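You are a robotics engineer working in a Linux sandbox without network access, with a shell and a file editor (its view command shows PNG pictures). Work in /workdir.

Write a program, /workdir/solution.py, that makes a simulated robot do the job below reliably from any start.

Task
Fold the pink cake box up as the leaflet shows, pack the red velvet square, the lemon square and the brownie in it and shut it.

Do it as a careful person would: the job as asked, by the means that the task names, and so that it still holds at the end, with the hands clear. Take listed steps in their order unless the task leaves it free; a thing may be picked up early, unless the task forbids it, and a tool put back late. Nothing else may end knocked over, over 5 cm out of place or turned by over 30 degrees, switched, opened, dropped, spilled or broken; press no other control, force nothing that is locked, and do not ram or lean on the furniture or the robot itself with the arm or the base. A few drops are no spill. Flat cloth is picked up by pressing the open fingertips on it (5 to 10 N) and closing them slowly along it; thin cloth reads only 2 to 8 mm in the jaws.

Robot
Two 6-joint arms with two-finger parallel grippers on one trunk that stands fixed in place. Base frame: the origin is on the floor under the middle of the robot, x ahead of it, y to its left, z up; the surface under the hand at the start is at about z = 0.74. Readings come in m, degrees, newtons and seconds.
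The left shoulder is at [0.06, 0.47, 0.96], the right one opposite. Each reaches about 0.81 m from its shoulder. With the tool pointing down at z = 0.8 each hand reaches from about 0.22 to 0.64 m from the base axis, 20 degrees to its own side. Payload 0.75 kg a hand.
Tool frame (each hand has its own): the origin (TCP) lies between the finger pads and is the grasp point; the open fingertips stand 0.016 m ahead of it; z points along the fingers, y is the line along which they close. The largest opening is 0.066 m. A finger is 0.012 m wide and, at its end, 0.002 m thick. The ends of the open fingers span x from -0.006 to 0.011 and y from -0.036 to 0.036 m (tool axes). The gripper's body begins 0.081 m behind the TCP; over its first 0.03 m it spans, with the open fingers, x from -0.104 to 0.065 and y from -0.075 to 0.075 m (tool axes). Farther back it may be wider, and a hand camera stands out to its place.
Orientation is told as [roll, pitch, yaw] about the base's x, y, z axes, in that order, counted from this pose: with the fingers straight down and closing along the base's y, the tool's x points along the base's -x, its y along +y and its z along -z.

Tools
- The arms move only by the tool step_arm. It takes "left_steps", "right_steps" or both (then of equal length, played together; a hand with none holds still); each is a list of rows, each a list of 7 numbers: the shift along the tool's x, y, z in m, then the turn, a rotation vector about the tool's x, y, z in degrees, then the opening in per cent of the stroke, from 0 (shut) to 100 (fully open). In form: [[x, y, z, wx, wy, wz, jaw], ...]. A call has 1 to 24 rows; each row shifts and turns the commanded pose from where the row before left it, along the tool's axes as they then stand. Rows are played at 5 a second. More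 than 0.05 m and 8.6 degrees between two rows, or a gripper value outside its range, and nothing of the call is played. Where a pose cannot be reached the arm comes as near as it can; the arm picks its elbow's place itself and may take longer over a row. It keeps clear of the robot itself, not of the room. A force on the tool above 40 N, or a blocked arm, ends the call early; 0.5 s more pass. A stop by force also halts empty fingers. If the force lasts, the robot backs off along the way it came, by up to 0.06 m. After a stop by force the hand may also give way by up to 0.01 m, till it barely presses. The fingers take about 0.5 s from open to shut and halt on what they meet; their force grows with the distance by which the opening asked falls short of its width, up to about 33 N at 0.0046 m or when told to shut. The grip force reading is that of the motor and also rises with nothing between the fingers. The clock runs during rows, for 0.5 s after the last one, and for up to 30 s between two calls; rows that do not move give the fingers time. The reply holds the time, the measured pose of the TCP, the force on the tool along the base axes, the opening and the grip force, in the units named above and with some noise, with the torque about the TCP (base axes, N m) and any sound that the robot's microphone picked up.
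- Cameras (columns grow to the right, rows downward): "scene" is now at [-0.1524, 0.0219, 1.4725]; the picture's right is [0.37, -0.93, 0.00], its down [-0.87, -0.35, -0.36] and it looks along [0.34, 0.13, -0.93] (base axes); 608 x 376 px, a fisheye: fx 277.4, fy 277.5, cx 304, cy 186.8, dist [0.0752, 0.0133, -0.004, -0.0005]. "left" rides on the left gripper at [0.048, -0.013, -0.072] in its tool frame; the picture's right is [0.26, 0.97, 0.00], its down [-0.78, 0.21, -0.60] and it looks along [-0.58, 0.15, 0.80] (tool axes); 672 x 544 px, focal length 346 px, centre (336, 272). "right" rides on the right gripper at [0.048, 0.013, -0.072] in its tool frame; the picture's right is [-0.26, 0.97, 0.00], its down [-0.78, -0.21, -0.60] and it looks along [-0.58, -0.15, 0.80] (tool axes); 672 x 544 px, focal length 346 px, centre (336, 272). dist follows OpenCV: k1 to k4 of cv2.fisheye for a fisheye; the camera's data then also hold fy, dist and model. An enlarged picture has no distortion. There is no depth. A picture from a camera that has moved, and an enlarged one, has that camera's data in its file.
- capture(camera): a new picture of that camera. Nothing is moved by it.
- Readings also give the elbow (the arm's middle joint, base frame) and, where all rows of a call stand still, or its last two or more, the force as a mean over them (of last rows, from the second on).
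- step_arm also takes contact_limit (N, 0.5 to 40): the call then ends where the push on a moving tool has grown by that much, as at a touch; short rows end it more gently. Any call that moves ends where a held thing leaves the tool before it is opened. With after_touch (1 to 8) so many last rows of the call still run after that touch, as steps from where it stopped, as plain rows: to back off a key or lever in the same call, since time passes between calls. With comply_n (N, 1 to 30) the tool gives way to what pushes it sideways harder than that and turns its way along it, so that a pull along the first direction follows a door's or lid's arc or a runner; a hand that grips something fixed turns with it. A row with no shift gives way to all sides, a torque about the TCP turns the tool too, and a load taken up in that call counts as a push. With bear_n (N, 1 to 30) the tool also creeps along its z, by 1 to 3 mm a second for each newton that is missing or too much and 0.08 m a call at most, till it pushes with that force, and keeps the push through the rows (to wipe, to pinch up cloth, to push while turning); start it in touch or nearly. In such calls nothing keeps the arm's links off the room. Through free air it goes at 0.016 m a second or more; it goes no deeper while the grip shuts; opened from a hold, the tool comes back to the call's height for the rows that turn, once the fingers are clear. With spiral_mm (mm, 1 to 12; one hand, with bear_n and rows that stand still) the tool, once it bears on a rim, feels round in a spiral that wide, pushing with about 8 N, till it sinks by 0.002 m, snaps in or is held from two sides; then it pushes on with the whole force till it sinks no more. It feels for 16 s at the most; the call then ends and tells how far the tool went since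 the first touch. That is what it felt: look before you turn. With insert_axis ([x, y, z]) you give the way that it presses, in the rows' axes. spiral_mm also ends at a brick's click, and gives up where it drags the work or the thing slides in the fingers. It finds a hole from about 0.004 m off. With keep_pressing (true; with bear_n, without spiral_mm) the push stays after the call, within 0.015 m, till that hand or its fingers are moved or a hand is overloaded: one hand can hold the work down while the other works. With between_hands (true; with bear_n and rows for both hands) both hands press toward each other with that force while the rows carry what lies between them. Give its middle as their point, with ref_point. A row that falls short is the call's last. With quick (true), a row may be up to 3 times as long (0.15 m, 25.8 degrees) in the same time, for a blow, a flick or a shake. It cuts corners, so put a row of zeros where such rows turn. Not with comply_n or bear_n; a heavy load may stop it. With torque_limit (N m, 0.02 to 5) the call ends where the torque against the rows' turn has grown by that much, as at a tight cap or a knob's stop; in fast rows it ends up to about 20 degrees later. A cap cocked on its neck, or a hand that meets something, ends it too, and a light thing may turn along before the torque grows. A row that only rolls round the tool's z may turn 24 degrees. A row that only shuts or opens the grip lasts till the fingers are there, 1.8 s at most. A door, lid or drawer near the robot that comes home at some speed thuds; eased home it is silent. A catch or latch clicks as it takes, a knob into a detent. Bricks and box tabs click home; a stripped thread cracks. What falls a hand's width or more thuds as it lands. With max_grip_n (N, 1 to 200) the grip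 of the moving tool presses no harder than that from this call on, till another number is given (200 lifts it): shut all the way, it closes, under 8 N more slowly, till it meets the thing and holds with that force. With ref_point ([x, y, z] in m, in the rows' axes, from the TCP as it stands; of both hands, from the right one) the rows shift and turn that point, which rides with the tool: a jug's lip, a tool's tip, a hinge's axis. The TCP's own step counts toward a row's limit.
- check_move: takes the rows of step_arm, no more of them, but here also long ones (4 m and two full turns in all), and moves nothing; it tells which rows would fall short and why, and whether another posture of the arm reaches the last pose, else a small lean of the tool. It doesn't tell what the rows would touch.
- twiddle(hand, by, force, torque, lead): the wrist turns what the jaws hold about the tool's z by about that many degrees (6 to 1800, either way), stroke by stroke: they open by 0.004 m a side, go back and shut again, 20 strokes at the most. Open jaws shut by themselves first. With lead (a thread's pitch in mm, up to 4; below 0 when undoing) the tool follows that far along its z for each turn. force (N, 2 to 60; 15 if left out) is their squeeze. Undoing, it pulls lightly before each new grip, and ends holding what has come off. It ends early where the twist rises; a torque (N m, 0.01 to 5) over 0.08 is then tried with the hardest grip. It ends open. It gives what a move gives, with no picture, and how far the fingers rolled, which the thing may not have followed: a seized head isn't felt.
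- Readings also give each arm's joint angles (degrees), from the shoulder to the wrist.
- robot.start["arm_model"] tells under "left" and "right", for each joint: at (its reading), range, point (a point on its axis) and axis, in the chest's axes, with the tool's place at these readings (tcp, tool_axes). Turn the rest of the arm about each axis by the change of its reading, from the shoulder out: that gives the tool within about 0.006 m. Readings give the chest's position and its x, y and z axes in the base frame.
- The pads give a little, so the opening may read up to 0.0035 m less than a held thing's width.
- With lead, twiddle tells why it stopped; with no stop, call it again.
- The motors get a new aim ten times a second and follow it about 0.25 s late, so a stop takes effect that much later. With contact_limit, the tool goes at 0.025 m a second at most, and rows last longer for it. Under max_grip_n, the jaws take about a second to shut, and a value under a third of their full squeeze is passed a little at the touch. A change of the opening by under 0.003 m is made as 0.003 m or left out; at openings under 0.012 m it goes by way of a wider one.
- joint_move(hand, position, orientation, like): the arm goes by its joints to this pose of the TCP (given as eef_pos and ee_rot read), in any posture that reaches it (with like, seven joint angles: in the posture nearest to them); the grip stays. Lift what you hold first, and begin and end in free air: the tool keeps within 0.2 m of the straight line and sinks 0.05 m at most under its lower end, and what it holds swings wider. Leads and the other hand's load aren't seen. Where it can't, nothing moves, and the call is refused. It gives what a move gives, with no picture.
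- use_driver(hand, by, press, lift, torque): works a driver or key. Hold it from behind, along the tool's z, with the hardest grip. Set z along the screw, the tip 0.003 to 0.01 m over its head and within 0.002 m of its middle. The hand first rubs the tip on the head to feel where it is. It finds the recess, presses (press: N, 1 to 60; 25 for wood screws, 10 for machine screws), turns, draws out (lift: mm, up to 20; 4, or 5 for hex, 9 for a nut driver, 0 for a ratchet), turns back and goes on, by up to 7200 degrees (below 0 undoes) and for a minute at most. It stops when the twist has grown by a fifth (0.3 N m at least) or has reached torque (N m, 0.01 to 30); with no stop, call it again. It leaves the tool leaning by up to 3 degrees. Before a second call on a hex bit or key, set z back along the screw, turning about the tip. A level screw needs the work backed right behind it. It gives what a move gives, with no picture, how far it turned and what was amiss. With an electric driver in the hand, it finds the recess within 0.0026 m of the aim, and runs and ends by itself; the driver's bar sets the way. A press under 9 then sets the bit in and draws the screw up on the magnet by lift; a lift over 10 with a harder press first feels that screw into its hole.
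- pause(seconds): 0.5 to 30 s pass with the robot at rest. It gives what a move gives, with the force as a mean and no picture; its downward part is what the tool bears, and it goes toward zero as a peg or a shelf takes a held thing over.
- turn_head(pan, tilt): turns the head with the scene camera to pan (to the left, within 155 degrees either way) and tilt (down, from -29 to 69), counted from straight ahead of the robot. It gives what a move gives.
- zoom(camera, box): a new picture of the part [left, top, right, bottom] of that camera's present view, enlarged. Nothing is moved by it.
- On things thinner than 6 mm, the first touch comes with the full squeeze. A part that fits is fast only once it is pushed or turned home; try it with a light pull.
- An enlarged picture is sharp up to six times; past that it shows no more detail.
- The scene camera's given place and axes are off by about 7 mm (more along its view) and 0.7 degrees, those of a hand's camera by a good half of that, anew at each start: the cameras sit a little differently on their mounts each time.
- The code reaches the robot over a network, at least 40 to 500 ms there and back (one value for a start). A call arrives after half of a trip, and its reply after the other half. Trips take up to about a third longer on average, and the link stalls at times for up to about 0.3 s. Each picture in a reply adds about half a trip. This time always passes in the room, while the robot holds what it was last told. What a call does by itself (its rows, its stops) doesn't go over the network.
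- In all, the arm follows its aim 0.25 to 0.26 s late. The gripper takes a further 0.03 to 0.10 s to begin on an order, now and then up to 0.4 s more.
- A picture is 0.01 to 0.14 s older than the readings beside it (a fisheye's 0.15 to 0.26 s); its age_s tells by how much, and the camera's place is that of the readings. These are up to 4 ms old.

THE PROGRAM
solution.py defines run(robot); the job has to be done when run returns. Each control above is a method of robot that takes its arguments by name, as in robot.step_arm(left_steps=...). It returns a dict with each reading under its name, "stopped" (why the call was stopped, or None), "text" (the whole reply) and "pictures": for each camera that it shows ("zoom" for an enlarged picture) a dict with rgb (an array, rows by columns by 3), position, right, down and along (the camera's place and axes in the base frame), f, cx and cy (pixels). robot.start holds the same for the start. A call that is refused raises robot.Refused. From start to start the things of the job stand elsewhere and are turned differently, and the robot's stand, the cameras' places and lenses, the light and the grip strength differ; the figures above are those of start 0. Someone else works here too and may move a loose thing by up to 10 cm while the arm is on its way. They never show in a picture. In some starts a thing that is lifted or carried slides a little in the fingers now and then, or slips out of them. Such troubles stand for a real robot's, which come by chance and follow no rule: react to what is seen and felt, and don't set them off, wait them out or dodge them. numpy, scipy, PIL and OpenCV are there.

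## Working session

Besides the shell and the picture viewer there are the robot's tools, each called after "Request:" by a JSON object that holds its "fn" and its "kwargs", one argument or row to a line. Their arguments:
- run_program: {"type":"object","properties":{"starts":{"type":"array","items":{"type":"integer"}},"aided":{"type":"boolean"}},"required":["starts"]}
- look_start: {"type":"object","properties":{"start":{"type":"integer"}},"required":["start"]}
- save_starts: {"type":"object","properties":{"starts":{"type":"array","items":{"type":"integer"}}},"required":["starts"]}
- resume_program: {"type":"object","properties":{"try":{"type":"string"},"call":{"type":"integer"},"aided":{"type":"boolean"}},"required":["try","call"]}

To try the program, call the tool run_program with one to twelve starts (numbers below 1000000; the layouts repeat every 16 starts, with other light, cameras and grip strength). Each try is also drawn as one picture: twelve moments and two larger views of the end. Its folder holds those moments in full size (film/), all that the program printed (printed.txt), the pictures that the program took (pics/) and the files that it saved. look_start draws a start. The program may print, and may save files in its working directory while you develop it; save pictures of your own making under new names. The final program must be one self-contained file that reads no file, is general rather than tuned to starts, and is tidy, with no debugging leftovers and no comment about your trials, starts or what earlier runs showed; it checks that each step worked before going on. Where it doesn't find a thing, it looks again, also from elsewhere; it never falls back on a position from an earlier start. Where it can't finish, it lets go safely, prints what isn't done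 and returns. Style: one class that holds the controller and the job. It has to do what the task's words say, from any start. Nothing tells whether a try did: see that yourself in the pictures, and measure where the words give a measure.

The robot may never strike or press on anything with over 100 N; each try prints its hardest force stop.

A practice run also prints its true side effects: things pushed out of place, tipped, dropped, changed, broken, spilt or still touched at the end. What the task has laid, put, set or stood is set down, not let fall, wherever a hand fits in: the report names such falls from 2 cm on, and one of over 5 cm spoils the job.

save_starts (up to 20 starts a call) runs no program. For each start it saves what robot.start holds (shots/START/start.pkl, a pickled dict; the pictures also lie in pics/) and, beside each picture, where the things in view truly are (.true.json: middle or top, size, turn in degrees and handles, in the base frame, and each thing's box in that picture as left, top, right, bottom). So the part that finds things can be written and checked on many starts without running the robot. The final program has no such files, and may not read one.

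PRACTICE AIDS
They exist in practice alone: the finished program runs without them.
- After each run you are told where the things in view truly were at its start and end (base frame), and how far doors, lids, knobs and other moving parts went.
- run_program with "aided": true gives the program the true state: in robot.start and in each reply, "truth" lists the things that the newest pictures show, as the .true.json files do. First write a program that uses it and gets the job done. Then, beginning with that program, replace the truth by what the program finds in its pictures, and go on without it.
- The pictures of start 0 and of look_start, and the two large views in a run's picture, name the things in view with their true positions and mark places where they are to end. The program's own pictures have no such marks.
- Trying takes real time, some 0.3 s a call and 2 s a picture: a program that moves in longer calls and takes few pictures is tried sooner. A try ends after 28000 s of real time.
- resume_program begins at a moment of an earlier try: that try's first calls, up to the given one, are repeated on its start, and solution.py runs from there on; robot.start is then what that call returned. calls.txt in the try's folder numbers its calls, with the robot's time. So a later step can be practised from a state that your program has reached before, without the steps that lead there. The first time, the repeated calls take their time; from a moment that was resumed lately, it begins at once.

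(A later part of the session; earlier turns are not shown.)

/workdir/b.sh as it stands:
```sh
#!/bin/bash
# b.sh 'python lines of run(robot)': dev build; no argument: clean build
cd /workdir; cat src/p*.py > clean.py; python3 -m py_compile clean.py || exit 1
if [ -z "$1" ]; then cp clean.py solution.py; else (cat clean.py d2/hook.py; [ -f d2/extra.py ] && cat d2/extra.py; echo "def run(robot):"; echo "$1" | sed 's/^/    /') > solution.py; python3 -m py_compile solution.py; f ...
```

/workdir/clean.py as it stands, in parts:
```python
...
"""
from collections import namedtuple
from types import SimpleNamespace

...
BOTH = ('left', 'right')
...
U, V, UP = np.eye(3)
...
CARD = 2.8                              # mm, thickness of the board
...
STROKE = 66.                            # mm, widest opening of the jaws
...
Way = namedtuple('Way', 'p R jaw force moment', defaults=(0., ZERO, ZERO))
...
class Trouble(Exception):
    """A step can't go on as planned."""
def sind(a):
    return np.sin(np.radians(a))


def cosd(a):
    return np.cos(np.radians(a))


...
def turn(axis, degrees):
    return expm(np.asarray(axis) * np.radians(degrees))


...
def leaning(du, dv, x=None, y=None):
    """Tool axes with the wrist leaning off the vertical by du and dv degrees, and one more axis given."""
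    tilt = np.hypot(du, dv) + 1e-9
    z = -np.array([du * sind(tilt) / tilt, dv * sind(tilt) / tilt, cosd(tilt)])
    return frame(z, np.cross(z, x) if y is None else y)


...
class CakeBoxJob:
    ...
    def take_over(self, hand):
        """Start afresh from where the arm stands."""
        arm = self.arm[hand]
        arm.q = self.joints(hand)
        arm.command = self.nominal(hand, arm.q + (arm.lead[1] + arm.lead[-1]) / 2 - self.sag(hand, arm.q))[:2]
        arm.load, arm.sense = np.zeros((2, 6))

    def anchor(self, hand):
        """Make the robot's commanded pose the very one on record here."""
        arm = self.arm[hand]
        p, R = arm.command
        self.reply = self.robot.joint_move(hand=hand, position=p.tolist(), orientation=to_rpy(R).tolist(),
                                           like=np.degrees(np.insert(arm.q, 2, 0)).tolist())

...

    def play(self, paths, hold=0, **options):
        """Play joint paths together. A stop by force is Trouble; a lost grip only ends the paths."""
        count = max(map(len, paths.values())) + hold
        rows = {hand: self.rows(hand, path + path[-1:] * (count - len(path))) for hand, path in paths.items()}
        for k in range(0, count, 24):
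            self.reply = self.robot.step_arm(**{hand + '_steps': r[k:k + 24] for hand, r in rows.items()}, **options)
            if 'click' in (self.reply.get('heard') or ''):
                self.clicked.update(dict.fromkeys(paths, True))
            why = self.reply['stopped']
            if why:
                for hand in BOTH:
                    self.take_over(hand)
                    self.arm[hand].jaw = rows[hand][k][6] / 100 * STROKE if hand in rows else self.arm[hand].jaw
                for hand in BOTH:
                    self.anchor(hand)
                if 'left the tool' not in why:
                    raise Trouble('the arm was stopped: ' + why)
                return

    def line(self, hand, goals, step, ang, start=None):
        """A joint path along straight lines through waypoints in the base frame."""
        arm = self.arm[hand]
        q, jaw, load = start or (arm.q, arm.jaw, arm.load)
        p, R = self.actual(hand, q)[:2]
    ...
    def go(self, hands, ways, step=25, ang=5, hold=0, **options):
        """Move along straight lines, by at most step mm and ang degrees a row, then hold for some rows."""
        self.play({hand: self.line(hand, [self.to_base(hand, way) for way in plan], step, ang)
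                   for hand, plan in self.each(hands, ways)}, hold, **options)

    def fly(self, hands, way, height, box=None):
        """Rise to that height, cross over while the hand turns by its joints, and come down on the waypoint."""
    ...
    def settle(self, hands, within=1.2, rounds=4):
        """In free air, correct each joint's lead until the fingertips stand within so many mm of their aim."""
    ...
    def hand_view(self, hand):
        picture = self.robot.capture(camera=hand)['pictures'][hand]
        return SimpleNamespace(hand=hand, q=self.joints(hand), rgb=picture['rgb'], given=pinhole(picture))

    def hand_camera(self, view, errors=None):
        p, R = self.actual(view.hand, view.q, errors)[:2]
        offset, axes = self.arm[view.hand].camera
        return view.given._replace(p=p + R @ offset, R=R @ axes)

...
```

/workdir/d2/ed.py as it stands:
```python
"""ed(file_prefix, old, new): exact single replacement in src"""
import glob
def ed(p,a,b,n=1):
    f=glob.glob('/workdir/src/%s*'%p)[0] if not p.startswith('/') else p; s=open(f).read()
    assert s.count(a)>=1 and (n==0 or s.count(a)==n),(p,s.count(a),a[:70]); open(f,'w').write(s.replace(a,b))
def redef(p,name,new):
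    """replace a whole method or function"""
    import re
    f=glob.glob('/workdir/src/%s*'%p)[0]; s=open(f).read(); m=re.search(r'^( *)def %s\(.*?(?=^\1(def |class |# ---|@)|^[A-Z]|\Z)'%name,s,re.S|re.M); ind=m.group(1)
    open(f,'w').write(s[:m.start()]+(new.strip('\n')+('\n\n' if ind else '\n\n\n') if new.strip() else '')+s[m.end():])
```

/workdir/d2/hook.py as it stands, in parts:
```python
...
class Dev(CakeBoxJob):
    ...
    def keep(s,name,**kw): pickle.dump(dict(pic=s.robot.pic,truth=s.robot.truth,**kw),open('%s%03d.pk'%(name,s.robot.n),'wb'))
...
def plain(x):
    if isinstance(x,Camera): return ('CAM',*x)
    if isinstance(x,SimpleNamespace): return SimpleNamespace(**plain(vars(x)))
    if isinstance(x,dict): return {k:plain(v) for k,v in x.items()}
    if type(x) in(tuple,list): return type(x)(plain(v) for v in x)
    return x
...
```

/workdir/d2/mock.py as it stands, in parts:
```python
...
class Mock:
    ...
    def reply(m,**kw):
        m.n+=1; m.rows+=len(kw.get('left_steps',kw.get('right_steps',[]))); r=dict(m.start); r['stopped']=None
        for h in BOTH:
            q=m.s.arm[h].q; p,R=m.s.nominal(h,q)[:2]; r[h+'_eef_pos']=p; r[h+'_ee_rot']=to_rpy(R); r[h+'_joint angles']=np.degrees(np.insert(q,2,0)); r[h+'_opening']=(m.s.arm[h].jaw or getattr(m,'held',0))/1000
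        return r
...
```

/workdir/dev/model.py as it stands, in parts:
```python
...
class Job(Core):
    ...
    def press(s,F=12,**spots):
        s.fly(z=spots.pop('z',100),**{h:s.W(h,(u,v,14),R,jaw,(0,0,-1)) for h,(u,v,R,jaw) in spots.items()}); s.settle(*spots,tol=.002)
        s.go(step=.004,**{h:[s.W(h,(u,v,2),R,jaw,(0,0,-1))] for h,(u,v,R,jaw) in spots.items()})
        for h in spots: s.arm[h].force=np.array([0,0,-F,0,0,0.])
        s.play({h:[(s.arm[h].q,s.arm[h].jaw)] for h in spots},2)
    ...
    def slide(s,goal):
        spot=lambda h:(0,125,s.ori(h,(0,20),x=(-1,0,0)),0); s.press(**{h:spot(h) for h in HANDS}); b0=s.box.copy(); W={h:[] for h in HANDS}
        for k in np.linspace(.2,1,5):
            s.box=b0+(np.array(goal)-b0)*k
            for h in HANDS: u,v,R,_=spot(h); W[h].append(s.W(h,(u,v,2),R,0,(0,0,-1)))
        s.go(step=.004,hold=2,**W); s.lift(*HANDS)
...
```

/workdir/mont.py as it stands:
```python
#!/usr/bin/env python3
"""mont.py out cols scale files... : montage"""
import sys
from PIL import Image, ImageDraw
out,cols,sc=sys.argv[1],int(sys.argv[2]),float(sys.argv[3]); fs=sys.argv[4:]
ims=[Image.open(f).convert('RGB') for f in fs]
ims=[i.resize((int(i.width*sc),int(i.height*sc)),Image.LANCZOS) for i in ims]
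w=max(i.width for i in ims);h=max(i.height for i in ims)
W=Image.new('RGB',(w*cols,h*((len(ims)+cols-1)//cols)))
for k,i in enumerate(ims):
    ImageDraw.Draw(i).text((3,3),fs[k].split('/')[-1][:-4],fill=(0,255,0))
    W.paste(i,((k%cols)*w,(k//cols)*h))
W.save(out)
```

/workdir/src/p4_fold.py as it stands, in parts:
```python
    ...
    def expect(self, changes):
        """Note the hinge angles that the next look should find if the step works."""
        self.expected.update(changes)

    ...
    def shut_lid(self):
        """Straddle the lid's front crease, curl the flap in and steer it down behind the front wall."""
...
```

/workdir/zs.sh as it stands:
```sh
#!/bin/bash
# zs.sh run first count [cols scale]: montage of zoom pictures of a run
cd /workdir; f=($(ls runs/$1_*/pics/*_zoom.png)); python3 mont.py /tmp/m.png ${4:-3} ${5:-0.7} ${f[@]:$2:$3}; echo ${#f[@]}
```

View /tmp/m.png

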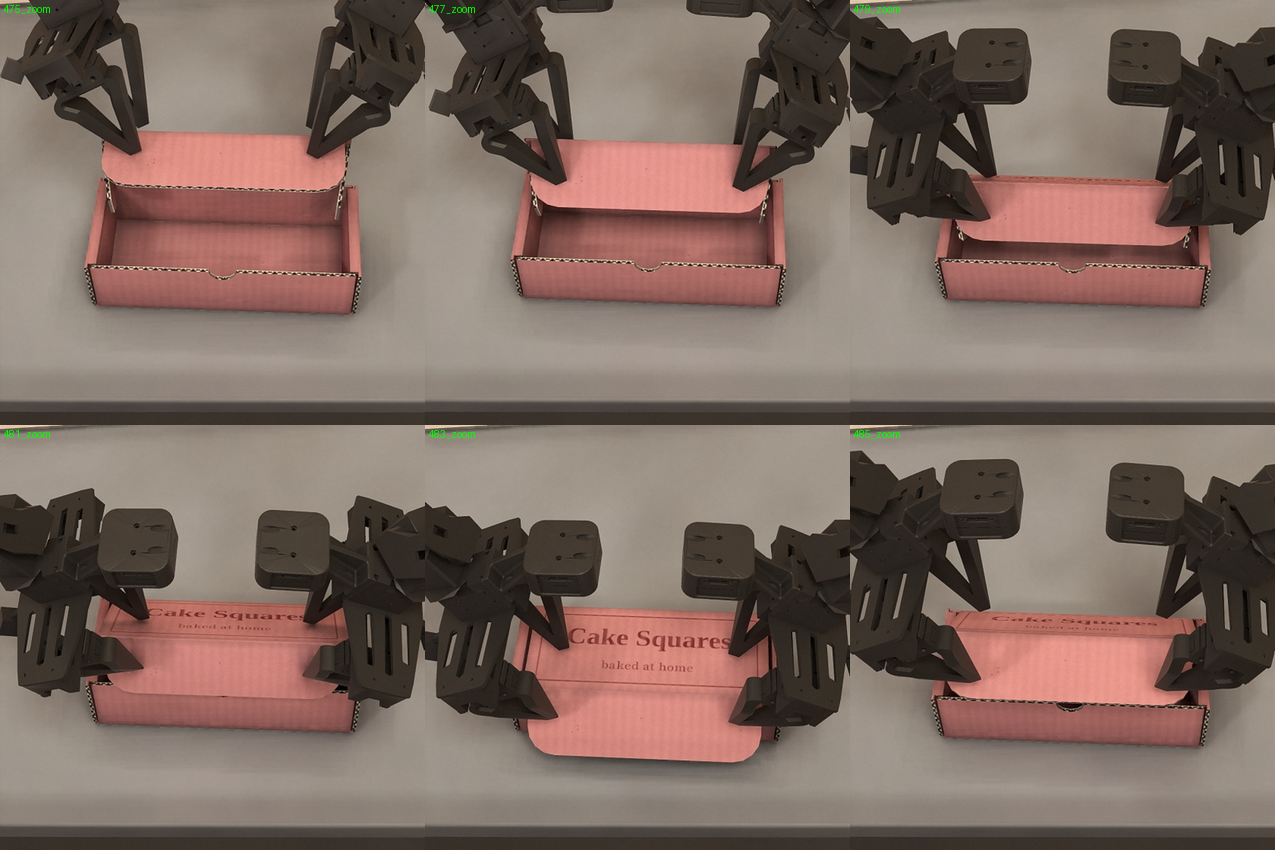

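```bash
cd /workdir; cat > /tmp/e.py <<'E'
exec(open('d2/ed.py').read())
redef('p4','shut_lid','''    def shut_lid(self):
        """Straddle the lid's front crease, curl the flap in and steer it down behind the front wall."""
        flap, start = self.angle['flap'], self.angle['back'] + self.angle['lid'] - 90
        self.expect({'lid': 85, 'flap': 95})

        def along(a):
            return np.array([-sind(a), 0, cosd(a)])

        def on_lid(lid, r, gap):
            return np.array([44, 68, 59.4]) + (84.2 - r) * along(lid) + gap * along(lid - 90)

        def way(outer, inner, force):
            du, _, dz = inner - outer
            R = turn(V, -np.degrees(np.arctan2(dz, du))) @ leaning(0, 29, y=U)
            return Way((outer + inner) / 2 - 4.9 * R[:, 0], R, np.hypot(du, dz), -force * UP)

        def steer(lid, flap, r_flap, r_lid, force, gap=CARD / 2):
            """One finger on the flap and one on the lid, each that far from the crease between them."""
            outer = on_lid(lid, 0, 0) + r_flap * along(lid + flap) + gap * along(lid + flap - 90)
            return way(outer, on_lid(lid, r_lid, gap), force)

        def push(lid, r, force, gap=CARD / 2):
            return way(on_lid(lid, r, gap) - 64 * U, on_lid(lid, r, gap), force)

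        self.fly(BOTH, steer(start, flap, 32, -3, 0, 13), 190)
        self.settle(BOTH, rounds=2)
        # The wide straddle keeps the two fingers' pushes in balance, so that the light box doesn't slide.
        self.go(BOTH, [steer(*stage) for stage in (
            (start, flap + 10, 32, 2, 1), (start + 3, 88, 35, 16, 2), (start + 7, 105, 38, 28, 3),
            (start + 12, 119, 40, 40, 3), (28, 119, 41, 50, 4), (38, 119, 41, 57, 5), (45, 119, 41, 57, 5),
            (51, 119, 39, 57, 5), (57, 117, 35, 53, 5), (67, 104, 24, 46, 4))], step=5, hold=1, max_grip_n=200)
        self.go(BOTH, [push(69, 40, 4), push(80, 33, 5), push(90, 30, 7)], step=4, hold=2)
        self.go(BOTH, [push(90, 30, 0), push(90, 30, 0, 15), push(90, 30, 0, 60)], step=6)
''')
E
python3 /tmp/e.py;./b.sh; python3 d2/mock.py -10 20 -3 shut_lid;  python3 d2/mock.py 10 -10 3 shut_lid; ./b.sh "s=begin(robot,'077_start2/411'); s.limit=1; s.angle.update(back=90,lid=0); s.watch('shut_lid',10,at=(0,0,70),half=40); play(s,'shut')"
```

```text
   shut_lid:1170 L flap 4, R flap 4
   shut_lid:1171 L flap 4, R flap 4
rows 94
   shut_lid:1170 L flap 4, R flap 4
   shut_lid:1171 L flap 4, R flap 4
rows 93
```

Request:
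{"fn": "resume_program", "kwargs": {
  "try": "077_start2",
  "call": 411,
  "aided": true
}}

```text
start 2: the program ran to its end; ended at 863 s after 31 calls; force stops 0; side effects: none; picture: runs/080_start2/film.png
truly, at the start (base frame, m): pink cake box middle [0.331, 0.067, 0.741], turned -70.0 degrees; red velvet square middle [0.415, 0.312, 0.755], turned -31.0 degrees; pink cake box inside top [0.335, 0.068, 0.743], turned -70.0 degrees; lemon square middle [0.556, 0.323, 0.754], turned -55.0 degrees; brownie middle [0.433, -0.281, 0.752], turned 74.0 degrees; pink cake box right front ear middle [0.306, -0.074, 0.741], turned to -0.0 degrees (shut 90.0, open 0.0); pink cake box front wall middle [0.263, 0.042, 0.741], turned to -0.0 degrees (shut 90.0, open 0.0); pink cake box right outer wall middle [0.377, -0.063, 0.741], turned to -0.0 degrees (shut 90.0, open 0.0); pink cake box right wall top middle [0.388, -0.093, 0.741], turned to -0.0 degrees (shut 90.0, open 0.0); pink cake box left lid wing middle [0.427, 0.226, 0.741], turned to 0.0 degrees (shut 90.0, open 0.0); pink cake box left back ear middle [0.356, 0.207, 0.741], turned to 0.0 degrees (shut 90.0, open 0.0); pink cake box right inner wall middle [0.399, -0.123, 0.741], turned to -0.0 degrees (shut 90.0, open 0.0); pink cake box left inner wall middle [0.263, 0.256, 0.741], turned to -0.0 degrees (shut 90.0, open 0.0); pink cake box left wall top middle [0.274, 0.227, 0.741], turned to -0.0 degrees (shut 90.0, open 0.0); pink cake box right back ear middle [0.44, -0.026, 0.741], turned to 0.0 degrees (shut 90.0, open 0.0); pink cake box left outer wall middle [0.285, 0.196, 0.741], turned to -0.0 degrees (shut 90.0, open 0.0)
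truly, at the end (base frame, m): pink cake box middle [0.335, 0.016, 0.741], turned -91.0 degrees; red velvet square middle [0.421, 0.313, 0.755], turned -32.0 degrees; lemon square middle [0.556, 0.323, 0.754], turned -55.0 degrees; brownie middle [0.432, -0.281, 0.752], turned 74.0 degrees; butter cube middle [0.315, -0.433, 0.757], turned -85.0 degrees; butter plate middle [0.315, -0.46, 0.744], turned -90.0 degrees; butter cube middle [0.315, -0.487, 0.757], turned -94.0 degrees; creaming paddle middle [0.445, -0.46, 0.786], turned 0.0 degrees; push pop lid middle [0.43, 0.473, 0.754], turned -90.0 degrees; push pop lid middle [0.52, 0.473, 0.754], turned -90.0 degrees; pink cake box left wall top middle [0.337, 0.122, 0.8], turned to 87.0 degrees (shut 90.0, open 0.0); swirl-topped sponge middle [0.437, 0.572, 0.766], turned -90.0 degrees; pink cake box left outer wall middle [0.337, 0.125, 0.771], turned to 89.5 degrees (shut 90.0, open 0.0); pink cake box left front ear middle [0.312, 0.122, 0.769], turned to 89.3 degrees (shut 90.0, open 0.0); pink cake box left inner wall middle [0.337, 0.118, 0.772], turned to 92.3 degrees (shut 90.0, open 0.0); pink cake box left lid wing middle [0.339, 0.11, 0.777], turned to 99.9 degrees (shut 90.0, open 0.0)
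truly, parts that move: pink cake box right front ear turns from 90 (shut) to 0 (open) degrees: -0 at the start, -0 to 89.3 on the way, 89.3 at the end; pink cake box front wall turns from 90 (shut) to 0 (open) degrees: -0 at the start, -0 to 89.1 on the way, 89.1 at the end; pink cake box right outer wall turns from 90 (shut) to 0 (open) degrees: -0 at the start, -0 to 89.5 on the way, 89.5 at the end; pink cake box right wall top turns from 90 (shut) to 0 (open) degrees: -0 at the start, -0 to 86.4 on the way, 86.4 at the end; pink cake box left lid wing turns from 90 (shut) to 0 (open) degrees: 0 at the start, 0 to 100.2 on the way, 99.9 at the end; pink cake box left back ear turns from 90 (shut) to 0 (open) degrees: 0 at the start, 0 to 0 on the way, 0 at the end; pink cake box right inner wall turns from 90 (shut) to 0 (open) degrees: -0 at the start, -0 to 92.9 on the way, 92.9 at the end; pink cake box left inner wall turns from 90 (shut) to 0 (open) degrees: -0 at the start, -0 to 92.3 on the way, 92.3 at the end
   L1166.0  | Rw99 Lw100 fl59 lid8 Rt86 Lt87 Ri93 Li92 B90 | d-2,-1,0 t0 l0,0,-3 F16,-11,-2 o34 r0,2,-4 F16,11,-2 o34
   L1166.1  | fl85 lid12 F91 | d-2,-1,0 t0 l0,2,-5 F2,-1,6 o41 r0,2,-4 F2,1,6 o41
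   L1166.2  | fl107 lid19 | d-2,-1,-1 t0 l-1,2,-6 F14,-10,-1 o45 r0,4,-3 F12,10,1 o45
   L1166.3  | fl116 lid23 | d4,-1,0 t0 l-1,3,-5 F12,-8,-3 o44 r-1,1,-1 F1,0,10 o43
   L1166.4  | lid31 | d6,-1,0 t0 l3,3,-1 F11,-8,0 o48 r1,3,-2 F11,9,0 o50
   L1166.5  | lid36 | d5,-1,0 t0 l3,3,0 F9,-5,2 o53 r3,5,-3 F9,6,1 o58
   L1166.6  | lid42 | d5,-1,0 t0 l3,3,1 F10,-4,3 o53 r3,6,-2 F10,6,1 o57
   L1166.7  | lid46 | d4,0,1 t0 l3,2,-1 F9,-5,0 o57 r3,5,-1 F8,3,2 o56
   L1166.8  | lid52 | d4,0,1 t0 l2,1,0 F10,-6,0 o51 r3,4,0 F10,6,0 o52
   L1166.9  STOP#433(stopped in row 3 (left hand)) | lid61 fl108 | d-1,0,1 t0 l0,-1,0 F-3,4,0 o49 r0,0,0 F-5,-3,0 o49
   L1170.0  | lid92 fl88 F89 | d-23,2,2 t0 l1,1,-3 F3,0,15 o64 r5,4,-3 F-2,-6,16 o64
   L1171.0  | | d-23,2,2 t0 l-2,-4,-1 F0,0,-8 o64 r2,3,-3 F0,0,-8 o64
#442 shut_lid | B93? lid75? fl101? Lbe93? | -30,23,-1 
NOT DONE: dev limit 
end #442 sim 862s real 42s cpu 1s
```

```bash
cd /workdir; grep -rhi "stopped in" runs/*/calls.txt runs/*/printed.txt | sed 's/.*stopped in/stopped in/' | cut -c1-220 | sed 's/[0-9.]\+/N/g' | sort | uniq -c | sort -rn | head; sed -n '430,436p' runs/080*/calls.txt | cut -c1-300; ./zs.sh 080 8 6 3 0.7
```

```text
     25 stopped in row N (left hand): the force on the tool passed its limit at N N (the readings are from after the stop); the commanded pose is now the measured one
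      6 stopped in row N (right hand): the force on the tool passed its limit at N N (the readings are from after the stop); the commanded pose is now the measured one
      2 stopped in row N (left hand): the force on the tool passed its limit at N N (the readings are from after the stop) (hand on the other arm); the commanded pose is now the measured one
      2 stopped in row N (left hand)) |  | N,N,N 
      2 stopped in row N (left hand)) |  | -N,-N,N 
      1 stopped in row N (right hand) | LoN? RfeN? RwN? | N,N,-N 
      1 stopped in row N (right hand) | FN(N) LfeN? RbeN? | N,-N,-N ERR[-N -N  N] 
      1 stopped in row N (right hand) |  | -N,N,-N 
      1 stopped in row N (right hand) |  | -N,-N,-N 
      1 stopped in row N (right han) | FN | dN,N,N tN l-N,N,-N F-N,N,N oN rN,N,N FN,-N,N oN
430 847.2 s zoom
431 848.7 s step_arm
432 848.8 s zoom
433 850.9 s step_arm
434 851.7 s joint_move
435 852.4 s joint_move
436 852.5 s zoom
14
```

View /tmp/m.png

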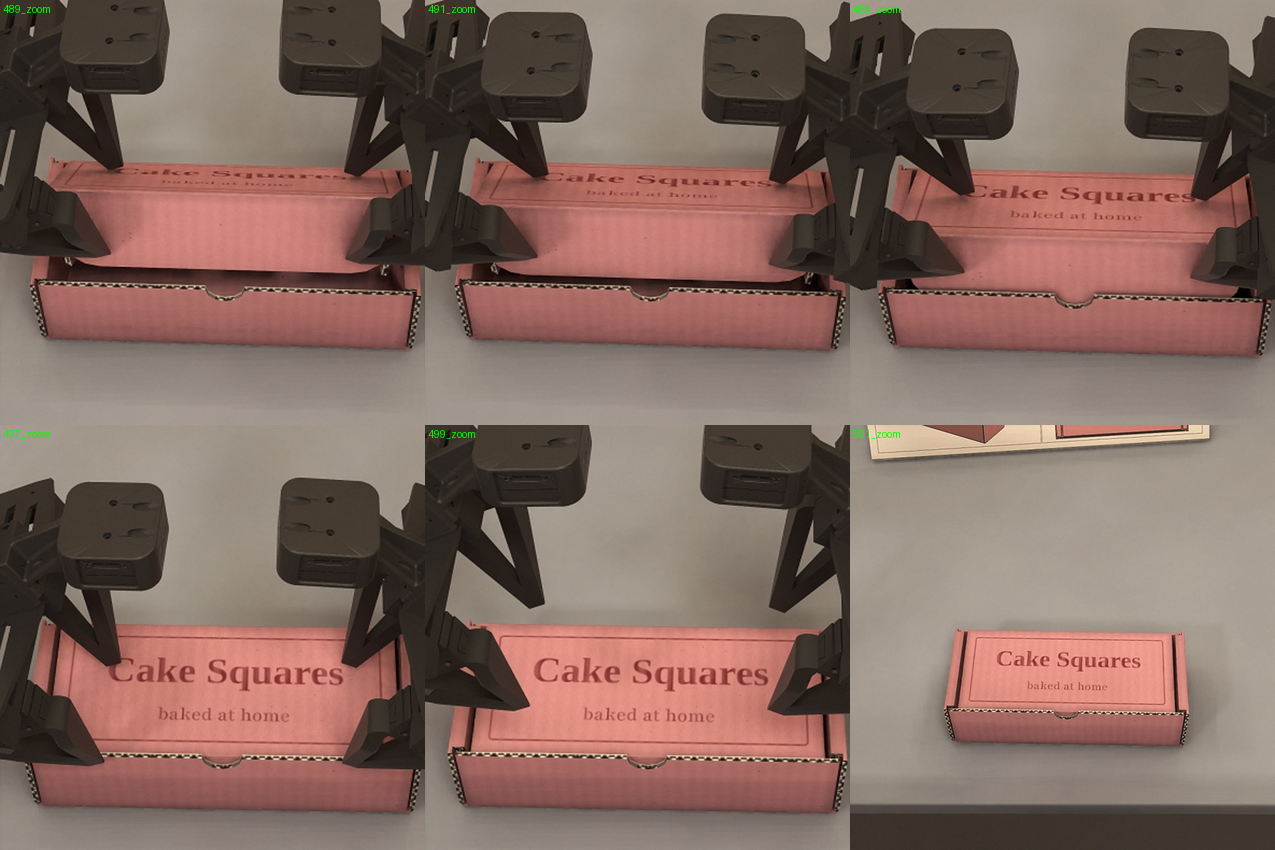

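```bash
cd /workdir
cat > /tmp/e.py <<'E'
exec(open('d2/ed.py').read())
ed('p4',"[push(69, 40, 4), push(80, 33, 5), push(90, 30, 7)]","[push(69, 44, 4), push(80, 42, 6), push(90, 40, 9)]")
ed('p4',"[push(90, 30, 0), push(90, 30, 0, 15), push(90, 30, 0, 60)]","[push(90, 40, 0), push(90, 40, 0, 15), push(90, 40, 0, 60)]")
ed('p1',"from collections import namedtuple\n","import re\nfrom collections import namedtuple\n")
redef('p2','play','''    def play(self, paths, hold=0, **options):
        """Play joint paths together. A stop by force is Trouble; after a lost grip the paths go on."""
        count = max(map(len, paths.values())) + hold
        paths = {hand: path + path[-1:] * (count - len(path)) for hand, path in paths.items()}
        done = 0
        while done < count:
            rows = {hand + '_steps': self.rows(hand, path[done:done + 24]) for hand, path in paths.items()}
            self.reply = self.robot.step_arm(**rows, **options)
            if 'click' in (self.reply.get('heard') or ''):
                self.clicked.update(dict.fromkeys(paths, True))
            why = self.reply['stopped']
            row = re.search(r'row (\\d+)', why or '')
            done = min(done + (max(int(row[1]), 1) if row else 24), count)
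            if why:
                for hand in BOTH:
                    self.take_over(hand)
                for hand, path in paths.items():
                    self.arm[hand].jaw = path[done - 1][1]
                for hand in BOTH:
                    self.anchor(hand)
                if 'left the tool' not in why:
                    raise Trouble('the arm was stopped: ' + why)
''')
E
python3 /tmp/e.py; cat > d2/extra.py <<'E'
def sidepics(s):
    for k,(v,z,l) in enumerate(((215,75,30),(230,110,36))):
        s.fly(BOTH,Way(np.array([0.,v,z]),leaning(0,l,y=U),STROKE),130)
        for h in BOTH:
            w=s.hand_view(h); s.keep('h',q=w.q,hand=h,cam=plain(s.hand_camera(w)),box=s.box,angle=s.angle)
E
./b.sh "import glob; s=begin(robot,{853:'079_start2/428',862:'080_start2/442'}.get(int(robot.start['time']),'077_start2/411')); print(robot.start['time']); sidepics(s)"; tail -2 runs/079*/calls.txt runs/080*/calls.txt
```

```text
tail: option used in invalid context -- 2
```

Request:
{"fn": "resume_program", "kwargs": {
  "try": "080_start2",
  "call": 442,
  "aided": true
}}

```text
start 2: the program ran to its end; ended at 870 s after 6 calls; force stops 0; side effects: none; picture: runs/081_start2/film.png
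truly, at the start (base frame, m): pink cake box middle [0.331, 0.067, 0.741], turned -70.0 degrees; red velvet square middle [0.415, 0.312, 0.755], turned -31.0 degrees; pink cake box inside top [0.335, 0.068, 0.743], turned -70.0 degrees; lemon square middle [0.556, 0.323, 0.754], turned -55.0 degrees; brownie middle [0.433, -0.281, 0.752], turned 74.0 degrees; pink cake box right front ear middle [0.306, -0.074, 0.741], turned to -0.0 degrees (shut 90.0, open 0.0); pink cake box front wall middle [0.263, 0.042, 0.741], turned to -0.0 degrees (shut 90.0, open 0.0); pink cake box right outer wall middle [0.377, -0.063, 0.741], turned to -0.0 degrees (shut 90.0, open 0.0); pink cake box right wall top middle [0.388, -0.093, 0.741], turned to -0.0 degrees (shut 90.0, open 0.0); pink cake box left lid wing middle [0.427, 0.226, 0.741], turned to 0.0 degrees (shut 90.0, open 0.0); pink cake box left back ear middle [0.356, 0.207, 0.741], turned to 0.0 degrees (shut 90.0, open 0.0); pink cake box right inner wall middle [0.399, -0.123, 0.741], turned to -0.0 degrees (shut 90.0, open 0.0); pink cake box left inner wall middle [0.263, 0.256, 0.741], turned to -0.0 degrees (shut 90.0, open 0.0); pink cake box left wall top middle [0.274, 0.227, 0.741], turned to -0.0 degrees (shut 90.0, open 0.0); pink cake box right back ear middle [0.44, -0.026, 0.741], turned to 0.0 degrees (shut 90.0, open 0.0); pink cake box left outer wall middle [0.285, 0.196, 0.741], turned to -0.0 degrees (shut 90.0, open 0.0)
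truly, at the end (base frame, m): pink cake box middle [0.335, 0.016, 0.741], turned -91.0 degrees; red velvet square middle [0.421, 0.313, 0.755], turned -32.0 degrees; lemon square middle [0.556, 0.323, 0.754], turned -55.0 degrees; brownie middle [0.432, -0.281, 0.752], turned 74.0 degrees; pink cake box left wall top middle [0.337, 0.122, 0.8], turned to 87.0 degrees (shut 90.0, open 0.0); pink cake box right wall top middle [0.333, -0.089, 0.8], turned to 86.4 degrees (shut 90.0, open 0.0); pink cake box left outer wall middle [0.337, 0.125, 0.771], turned to 89.5 degrees (shut 90.0, open 0.0); pink cake box right outer wall middle [0.333, -0.092, 0.771], turned to 89.5 degrees (shut 90.0, open 0.0); pink cake box left inner wall middle [0.337, 0.118, 0.772], turned to 92.3 degrees (shut 90.0, open 0.0); pink cake box left front ear middle [0.312, 0.122, 0.769], turned to 89.3 degrees (shut 90.0, open 0.0); pink cake box right inner wall middle [0.333, -0.085, 0.772], turned to 92.9 degrees (shut 90.0, open 0.0); pink cake box right front ear middle [0.308, -0.088, 0.769], turned to 89.3 degrees (shut 90.0, open 0.0); pink cake box left lid wing middle [0.339, 0.11, 0.777], turned to 99.9 degrees (shut 90.0, open 0.0); pink cake box right lid wing middle [0.335, -0.077, 0.777], turned to 99.0 degrees (shut 90.0, open 0.0); butter cube middle [0.315, -0.433, 0.757], turned -85.0 degrees; pink cake box lid middle [0.336, 0.016, 0.797], turned to 91.5 degrees (shut 90.0, open 0.0)
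truly, parts that move: pink cake box right front ear turns from 90 (shut) to 0 (open) degrees: -0 at the start, -0 to 89.3 on the way, 89.3 at the end; pink cake box front wall turns from 90 (shut) to 0 (open) degrees: -0 at the start, -0 to 90.6 on the way, 89.1 at the end; pink cake box right outer wall turns from 90 (shut) to 0 (open) degrees: -0 at the start, -0 to 89.5 on the way, 89.5 at the end; pink cake box right wall top turns from 90 (shut) to 0 (open) degrees: -0 at the start, -0 to 86.4 on the way, 86.4 at the end; pink cake box left lid wing turns from 90 (shut) to 0 (open) degrees: 0 at the start, 0 to 99.9 on the way, 99.9 at the end; pink cake box left back ear turns from 90 (shut) to 0 (open) degrees: 0 at the start, 0 to 0 on the way, 0 at the end; pink cake box right inner wall turns from 90 (shut) to 0 (open) degrees: -0 at the start, -0 to 92.9 on the way, 92.9 at the end; pink cake box left inner wall turns from 90 (shut) to 0 (open) degrees: -0 at the start, -0 to 92.3 on the way, 92.3 at the end
862.8
```

Request:
{"fn": "resume_program", "kwargs": {
  "try": "079_start2",
  "call": 428,
  "aided": true
}}

```text
start 2: the program ran to its end; ended at 861 s after 6 calls; force stops 0; side effects: none; picture: runs/082_start2/film.png
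truly, at the start (base frame, m): pink cake box middle [0.331, 0.067, 0.741], turned -70.0 degrees; red velvet square middle [0.415, 0.312, 0.755], turned -31.0 degrees; pink cake box inside top [0.335, 0.068, 0.743], turned -70.0 degrees; lemon square middle [0.556, 0.323, 0.754], turned -55.0 degrees; brownie middle [0.433, -0.281, 0.752], turned 74.0 degrees; pink cake box right front ear middle [0.306, -0.074, 0.741], turned to -0.0 degrees (shut 90.0, open 0.0); pink cake box front wall middle [0.263, 0.042, 0.741], turned to -0.0 degrees (shut 90.0, open 0.0); pink cake box right outer wall middle [0.377, -0.063, 0.741], turned to -0.0 degrees (shut 90.0, open 0.0); pink cake box right wall top middle [0.388, -0.093, 0.741], turned to -0.0 degrees (shut 90.0, open 0.0); pink cake box left lid wing middle [0.427, 0.226, 0.741], turned to 0.0 degrees (shut 90.0, open 0.0); pink cake box left back ear middle [0.356, 0.207, 0.741], turned to 0.0 degrees (shut 90.0, open 0.0); pink cake box right inner wall middle [0.399, -0.123, 0.741], turned to -0.0 degrees (shut 90.0, open 0.0); pink cake box left inner wall middle [0.263, 0.256, 0.741], turned to -0.0 degrees (shut 90.0, open 0.0); pink cake box left wall top middle [0.274, 0.227, 0.741], turned to -0.0 degrees (shut 90.0, open 0.0); pink cake box right back ear middle [0.44, -0.026, 0.741], turned to 0.0 degrees (shut 90.0, open 0.0); pink cake box left outer wall middle [0.285, 0.196, 0.741], turned to -0.0 degrees (shut 90.0, open 0.0)
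truly, at the end (base frame, m): pink cake box middle [0.349, 0.016, 0.741], turned -92.0 degrees; red velvet square middle [0.421, 0.313, 0.755], turned -32.0 degrees; lemon square middle [0.556, 0.323, 0.754], turned -55.0 degrees; brownie middle [0.432, -0.281, 0.752], turned 74.0 degrees; pink cake box right wall top middle [0.344, -0.09, 0.8], turned to 86.4 degrees (shut 90.0, open 0.0); pink cake box left wall top middle [0.353, 0.121, 0.8], turned to 87.0 degrees (shut 90.0, open 0.0); pink cake box right lid wing middle [0.343, -0.078, 0.813], turned to 99.2 degrees (shut 90.0, open 0.0); pink cake box left lid wing middle [0.351, 0.109, 0.813], turned to 100.0 degrees (shut 90.0, open 0.0); pink cake box right outer wall middle [0.344, -0.093, 0.771], turned to 89.5 degrees (shut 90.0, open 0.0); pink cake box left outer wall middle [0.353, 0.124, 0.771], turned to 89.5 degrees (shut 90.0, open 0.0); pink cake box right inner wall middle [0.345, -0.086, 0.772], turned to 92.9 degrees (shut 90.0, open 0.0); pink cake box right front ear middle [0.32, -0.088, 0.769], turned to 89.3 degrees (shut 90.0, open 0.0); pink cake box left inner wall middle [0.353, 0.117, 0.772], turned to 92.3 degrees (shut 90.0, open 0.0); pink cake box left front ear middle [0.329, 0.122, 0.769], turned to 89.3 degrees (shut 90.0, open 0.0); butter cube middle [0.315, -0.433, 0.757], turned -85.0 degrees; pink cake box lid middle [0.36, 0.015, 0.828], turned to 46.4 degrees (shut 90.0, open 0.0)
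truly, parts that move: pink cake box right front ear turns from 90 (shut) to 0 (open) degrees: -0 at the start, -0 to 89.3 on the way, 89.3 at the end; pink cake box front wall turns from 90 (shut) to 0 (open) degrees: -0 at the start, -0 to 91.4 on the way, 90.9 at the end; pink cake box right outer wall turns from 90 (shut) to 0 (open) degrees: -0 at the start, -0 to 89.5 on the way, 89.5 at the end; pink cake box right wall top turns from 90 (shut) to 0 (open) degrees: -0 at the start, -0 to 86.4 on the way, 86.4 at the end; pink cake box left lid wing turns from 90 (shut) to 0 (open) degrees: 0 at the start, 0 to 100 on the way, 100 at the end; pink cake box left back ear turns from 90 (shut) to 0 (open) degrees: 0 at the start, 0 to 0 on the way, 0 at the end; pink cake box right inner wall turns from 90 (shut) to 0 (open) degrees: -0 at the start, -0 to 92.9 on the way, 92.9 at the end; pink cake box left inner wall turns from 90 (shut) to 0 (open) degrees: -0 at the start, -0 to 92.3 on the way, 92.3 at the end
853.6
```

Request:
{"fn": "resume_program", "kwargs": {
  "try": "077_start2",
  "call": 411,
  "aided": true
}}

```text
start 2: the program ran to its end; ended at 836 s after 6 calls; force stops 0; side effects: none; picture: runs/083_start2/film.png
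truly, at the start (base frame, m): pink cake box middle [0.331, 0.067, 0.741], turned -70.0 degrees; red velvet square middle [0.415, 0.312, 0.755], turned -31.0 degrees; pink cake box inside top [0.335, 0.068, 0.743], turned -70.0 degrees; lemon square middle [0.556, 0.323, 0.754], turned -55.0 degrees; brownie middle [0.433, -0.281, 0.752], turned 74.0 degrees; pink cake box right front ear middle [0.306, -0.074, 0.741], turned to -0.0 degrees (shut 90.0, open 0.0); pink cake box front wall middle [0.263, 0.042, 0.741], turned to -0.0 degrees (shut 90.0, open 0.0); pink cake box right outer wall middle [0.377, -0.063, 0.741], turned to -0.0 degrees (shut 90.0, open 0.0); pink cake box right wall top middle [0.388, -0.093, 0.741], turned to -0.0 degrees (shut 90.0, open 0.0); pink cake box left lid wing middle [0.427, 0.226, 0.741], turned to 0.0 degrees (shut 90.0, open 0.0); pink cake box left back ear middle [0.356, 0.207, 0.741], turned to 0.0 degrees (shut 90.0, open 0.0); pink cake box right inner wall middle [0.399, -0.123, 0.741], turned to -0.0 degrees (shut 90.0, open 0.0); pink cake box left inner wall middle [0.263, 0.256, 0.741], turned to -0.0 degrees (shut 90.0, open 0.0); pink cake box left wall top middle [0.274, 0.227, 0.741], turned to -0.0 degrees (shut 90.0, open 0.0); pink cake box right back ear middle [0.44, -0.026, 0.741], turned to 0.0 degrees (shut 90.0, open 0.0); pink cake box left outer wall middle [0.285, 0.196, 0.741], turned to -0.0 degrees (shut 90.0, open 0.0)
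truly, at the end (base frame, m): pink cake box middle [0.357, 0.014, 0.741], turned -93.0 degrees; red velvet square middle [0.421, 0.313, 0.755], turned -32.0 degrees; pink cake box inside top [0.361, 0.013, 0.743], turned -93.0 degrees; lemon square middle [0.556, 0.323, 0.754], turned -55.0 degrees; brownie middle [0.432, -0.281, 0.752], turned 74.0 degrees; pink cake box right lid wing middle [0.372, -0.081, 0.839], turned to 99.5 degrees (shut 90.0, open 0.0); pink cake box right wall top middle [0.352, -0.092, 0.8], turned to 86.4 degrees (shut 90.0, open 0.0); pink cake box left wall top middle [0.361, 0.119, 0.8], turned to 87.0 degrees (shut 90.0, open 0.0); pink cake box left lid wing middle [0.381, 0.106, 0.839], turned to 100.2 degrees (shut 90.0, open 0.0); pink cake box right outer wall middle [0.352, -0.095, 0.771], turned to 89.5 degrees (shut 90.0, open 0.0); pink cake box left outer wall middle [0.362, 0.122, 0.771], turned to 89.5 degrees (shut 90.0, open 0.0); pink cake box right inner wall middle [0.352, -0.088, 0.772], turned to 92.9 degrees (shut 90.0, open 0.0); pink cake box right front ear middle [0.327, -0.09, 0.769], turned to 89.3 degrees (shut 90.0, open 0.0); pink cake box left inner wall middle [0.361, 0.115, 0.772], turned to 92.3 degrees (shut 90.0, open 0.0); pink cake box left front ear middle [0.337, 0.12, 0.769], turned to 89.3 degrees (shut 90.0, open 0.0); butter cube middle [0.315, -0.433, 0.757], turned -85.0 degrees
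truly, parts that move: pink cake box right front ear turns from 90 (shut) to 0 (open) degrees: -0 at the start, -0 to 89.3 on the way, 89.3 at the end; pink cake box front wall turns from 90 (shut) to 0 (open) degrees: -0 at the start, -0 to -0 on the way, -0 at the end; pink cake box right outer wall turns from 90 (shut) to 0 (open) degrees: -0 at the start, -0 to 89.5 on the way, 89.5 at the end; pink cake box right wall top turns from 90 (shut) to 0 (open) degrees: -0 at the start, -0 to 86.4 on the way, 86.4 at the end; pink cake box left lid wing turns from 90 (shut) to 0 (open) degrees: 0 at the start, 0 to 100.2 on the way, 100.2 at the end; pink cake box left back ear turns from 90 (shut) to 0 (open) degrees: 0 at the start, 0 to 0 on the way, 0 at the end; pink cake box right inner wall turns from 90 (shut) to 0 (open) degrees: -0 at the start, -0 to 92.9 on the way, 92.9 at the end; pink cake box left inner wall turns from 90 (shut) to 0 (open) degrees: -0 at the start, -0 to 92.3 on the way, 92.3 at the end
828.0
```

```bash
cd /workdir; ls runs/08[123]*/*.pk; python3 mont.py /tmp/m.png 4 0.5 $(ls runs/08[123]*/pics/*_{left,right}.png | grep -v "/000_" | sort | tail -n 18 | xargs -n1 echo | head -18) ; ls runs/081*/pics
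```

```text
runs/081_start2/h444.pk
runs/081_start2/h445.pk
runs/081_start2/h447.pk
runs/081_start2/h448.pk
runs/082_start2/h430.pk
runs/082_start2/h431.pk
runs/082_start2/h433.pk
runs/082_start2/h434.pk
runs/083_start2/h413.pk
runs/083_start2/h414.pk
runs/083_start2/h416.pk
runs/083_start2/h417.pk
502_zoom.json
502_zoom.png
504_left.json
504_left.png
505_right.json
505_right.png
507_left.json
507_left.png
508_right.json
508_right.png
```

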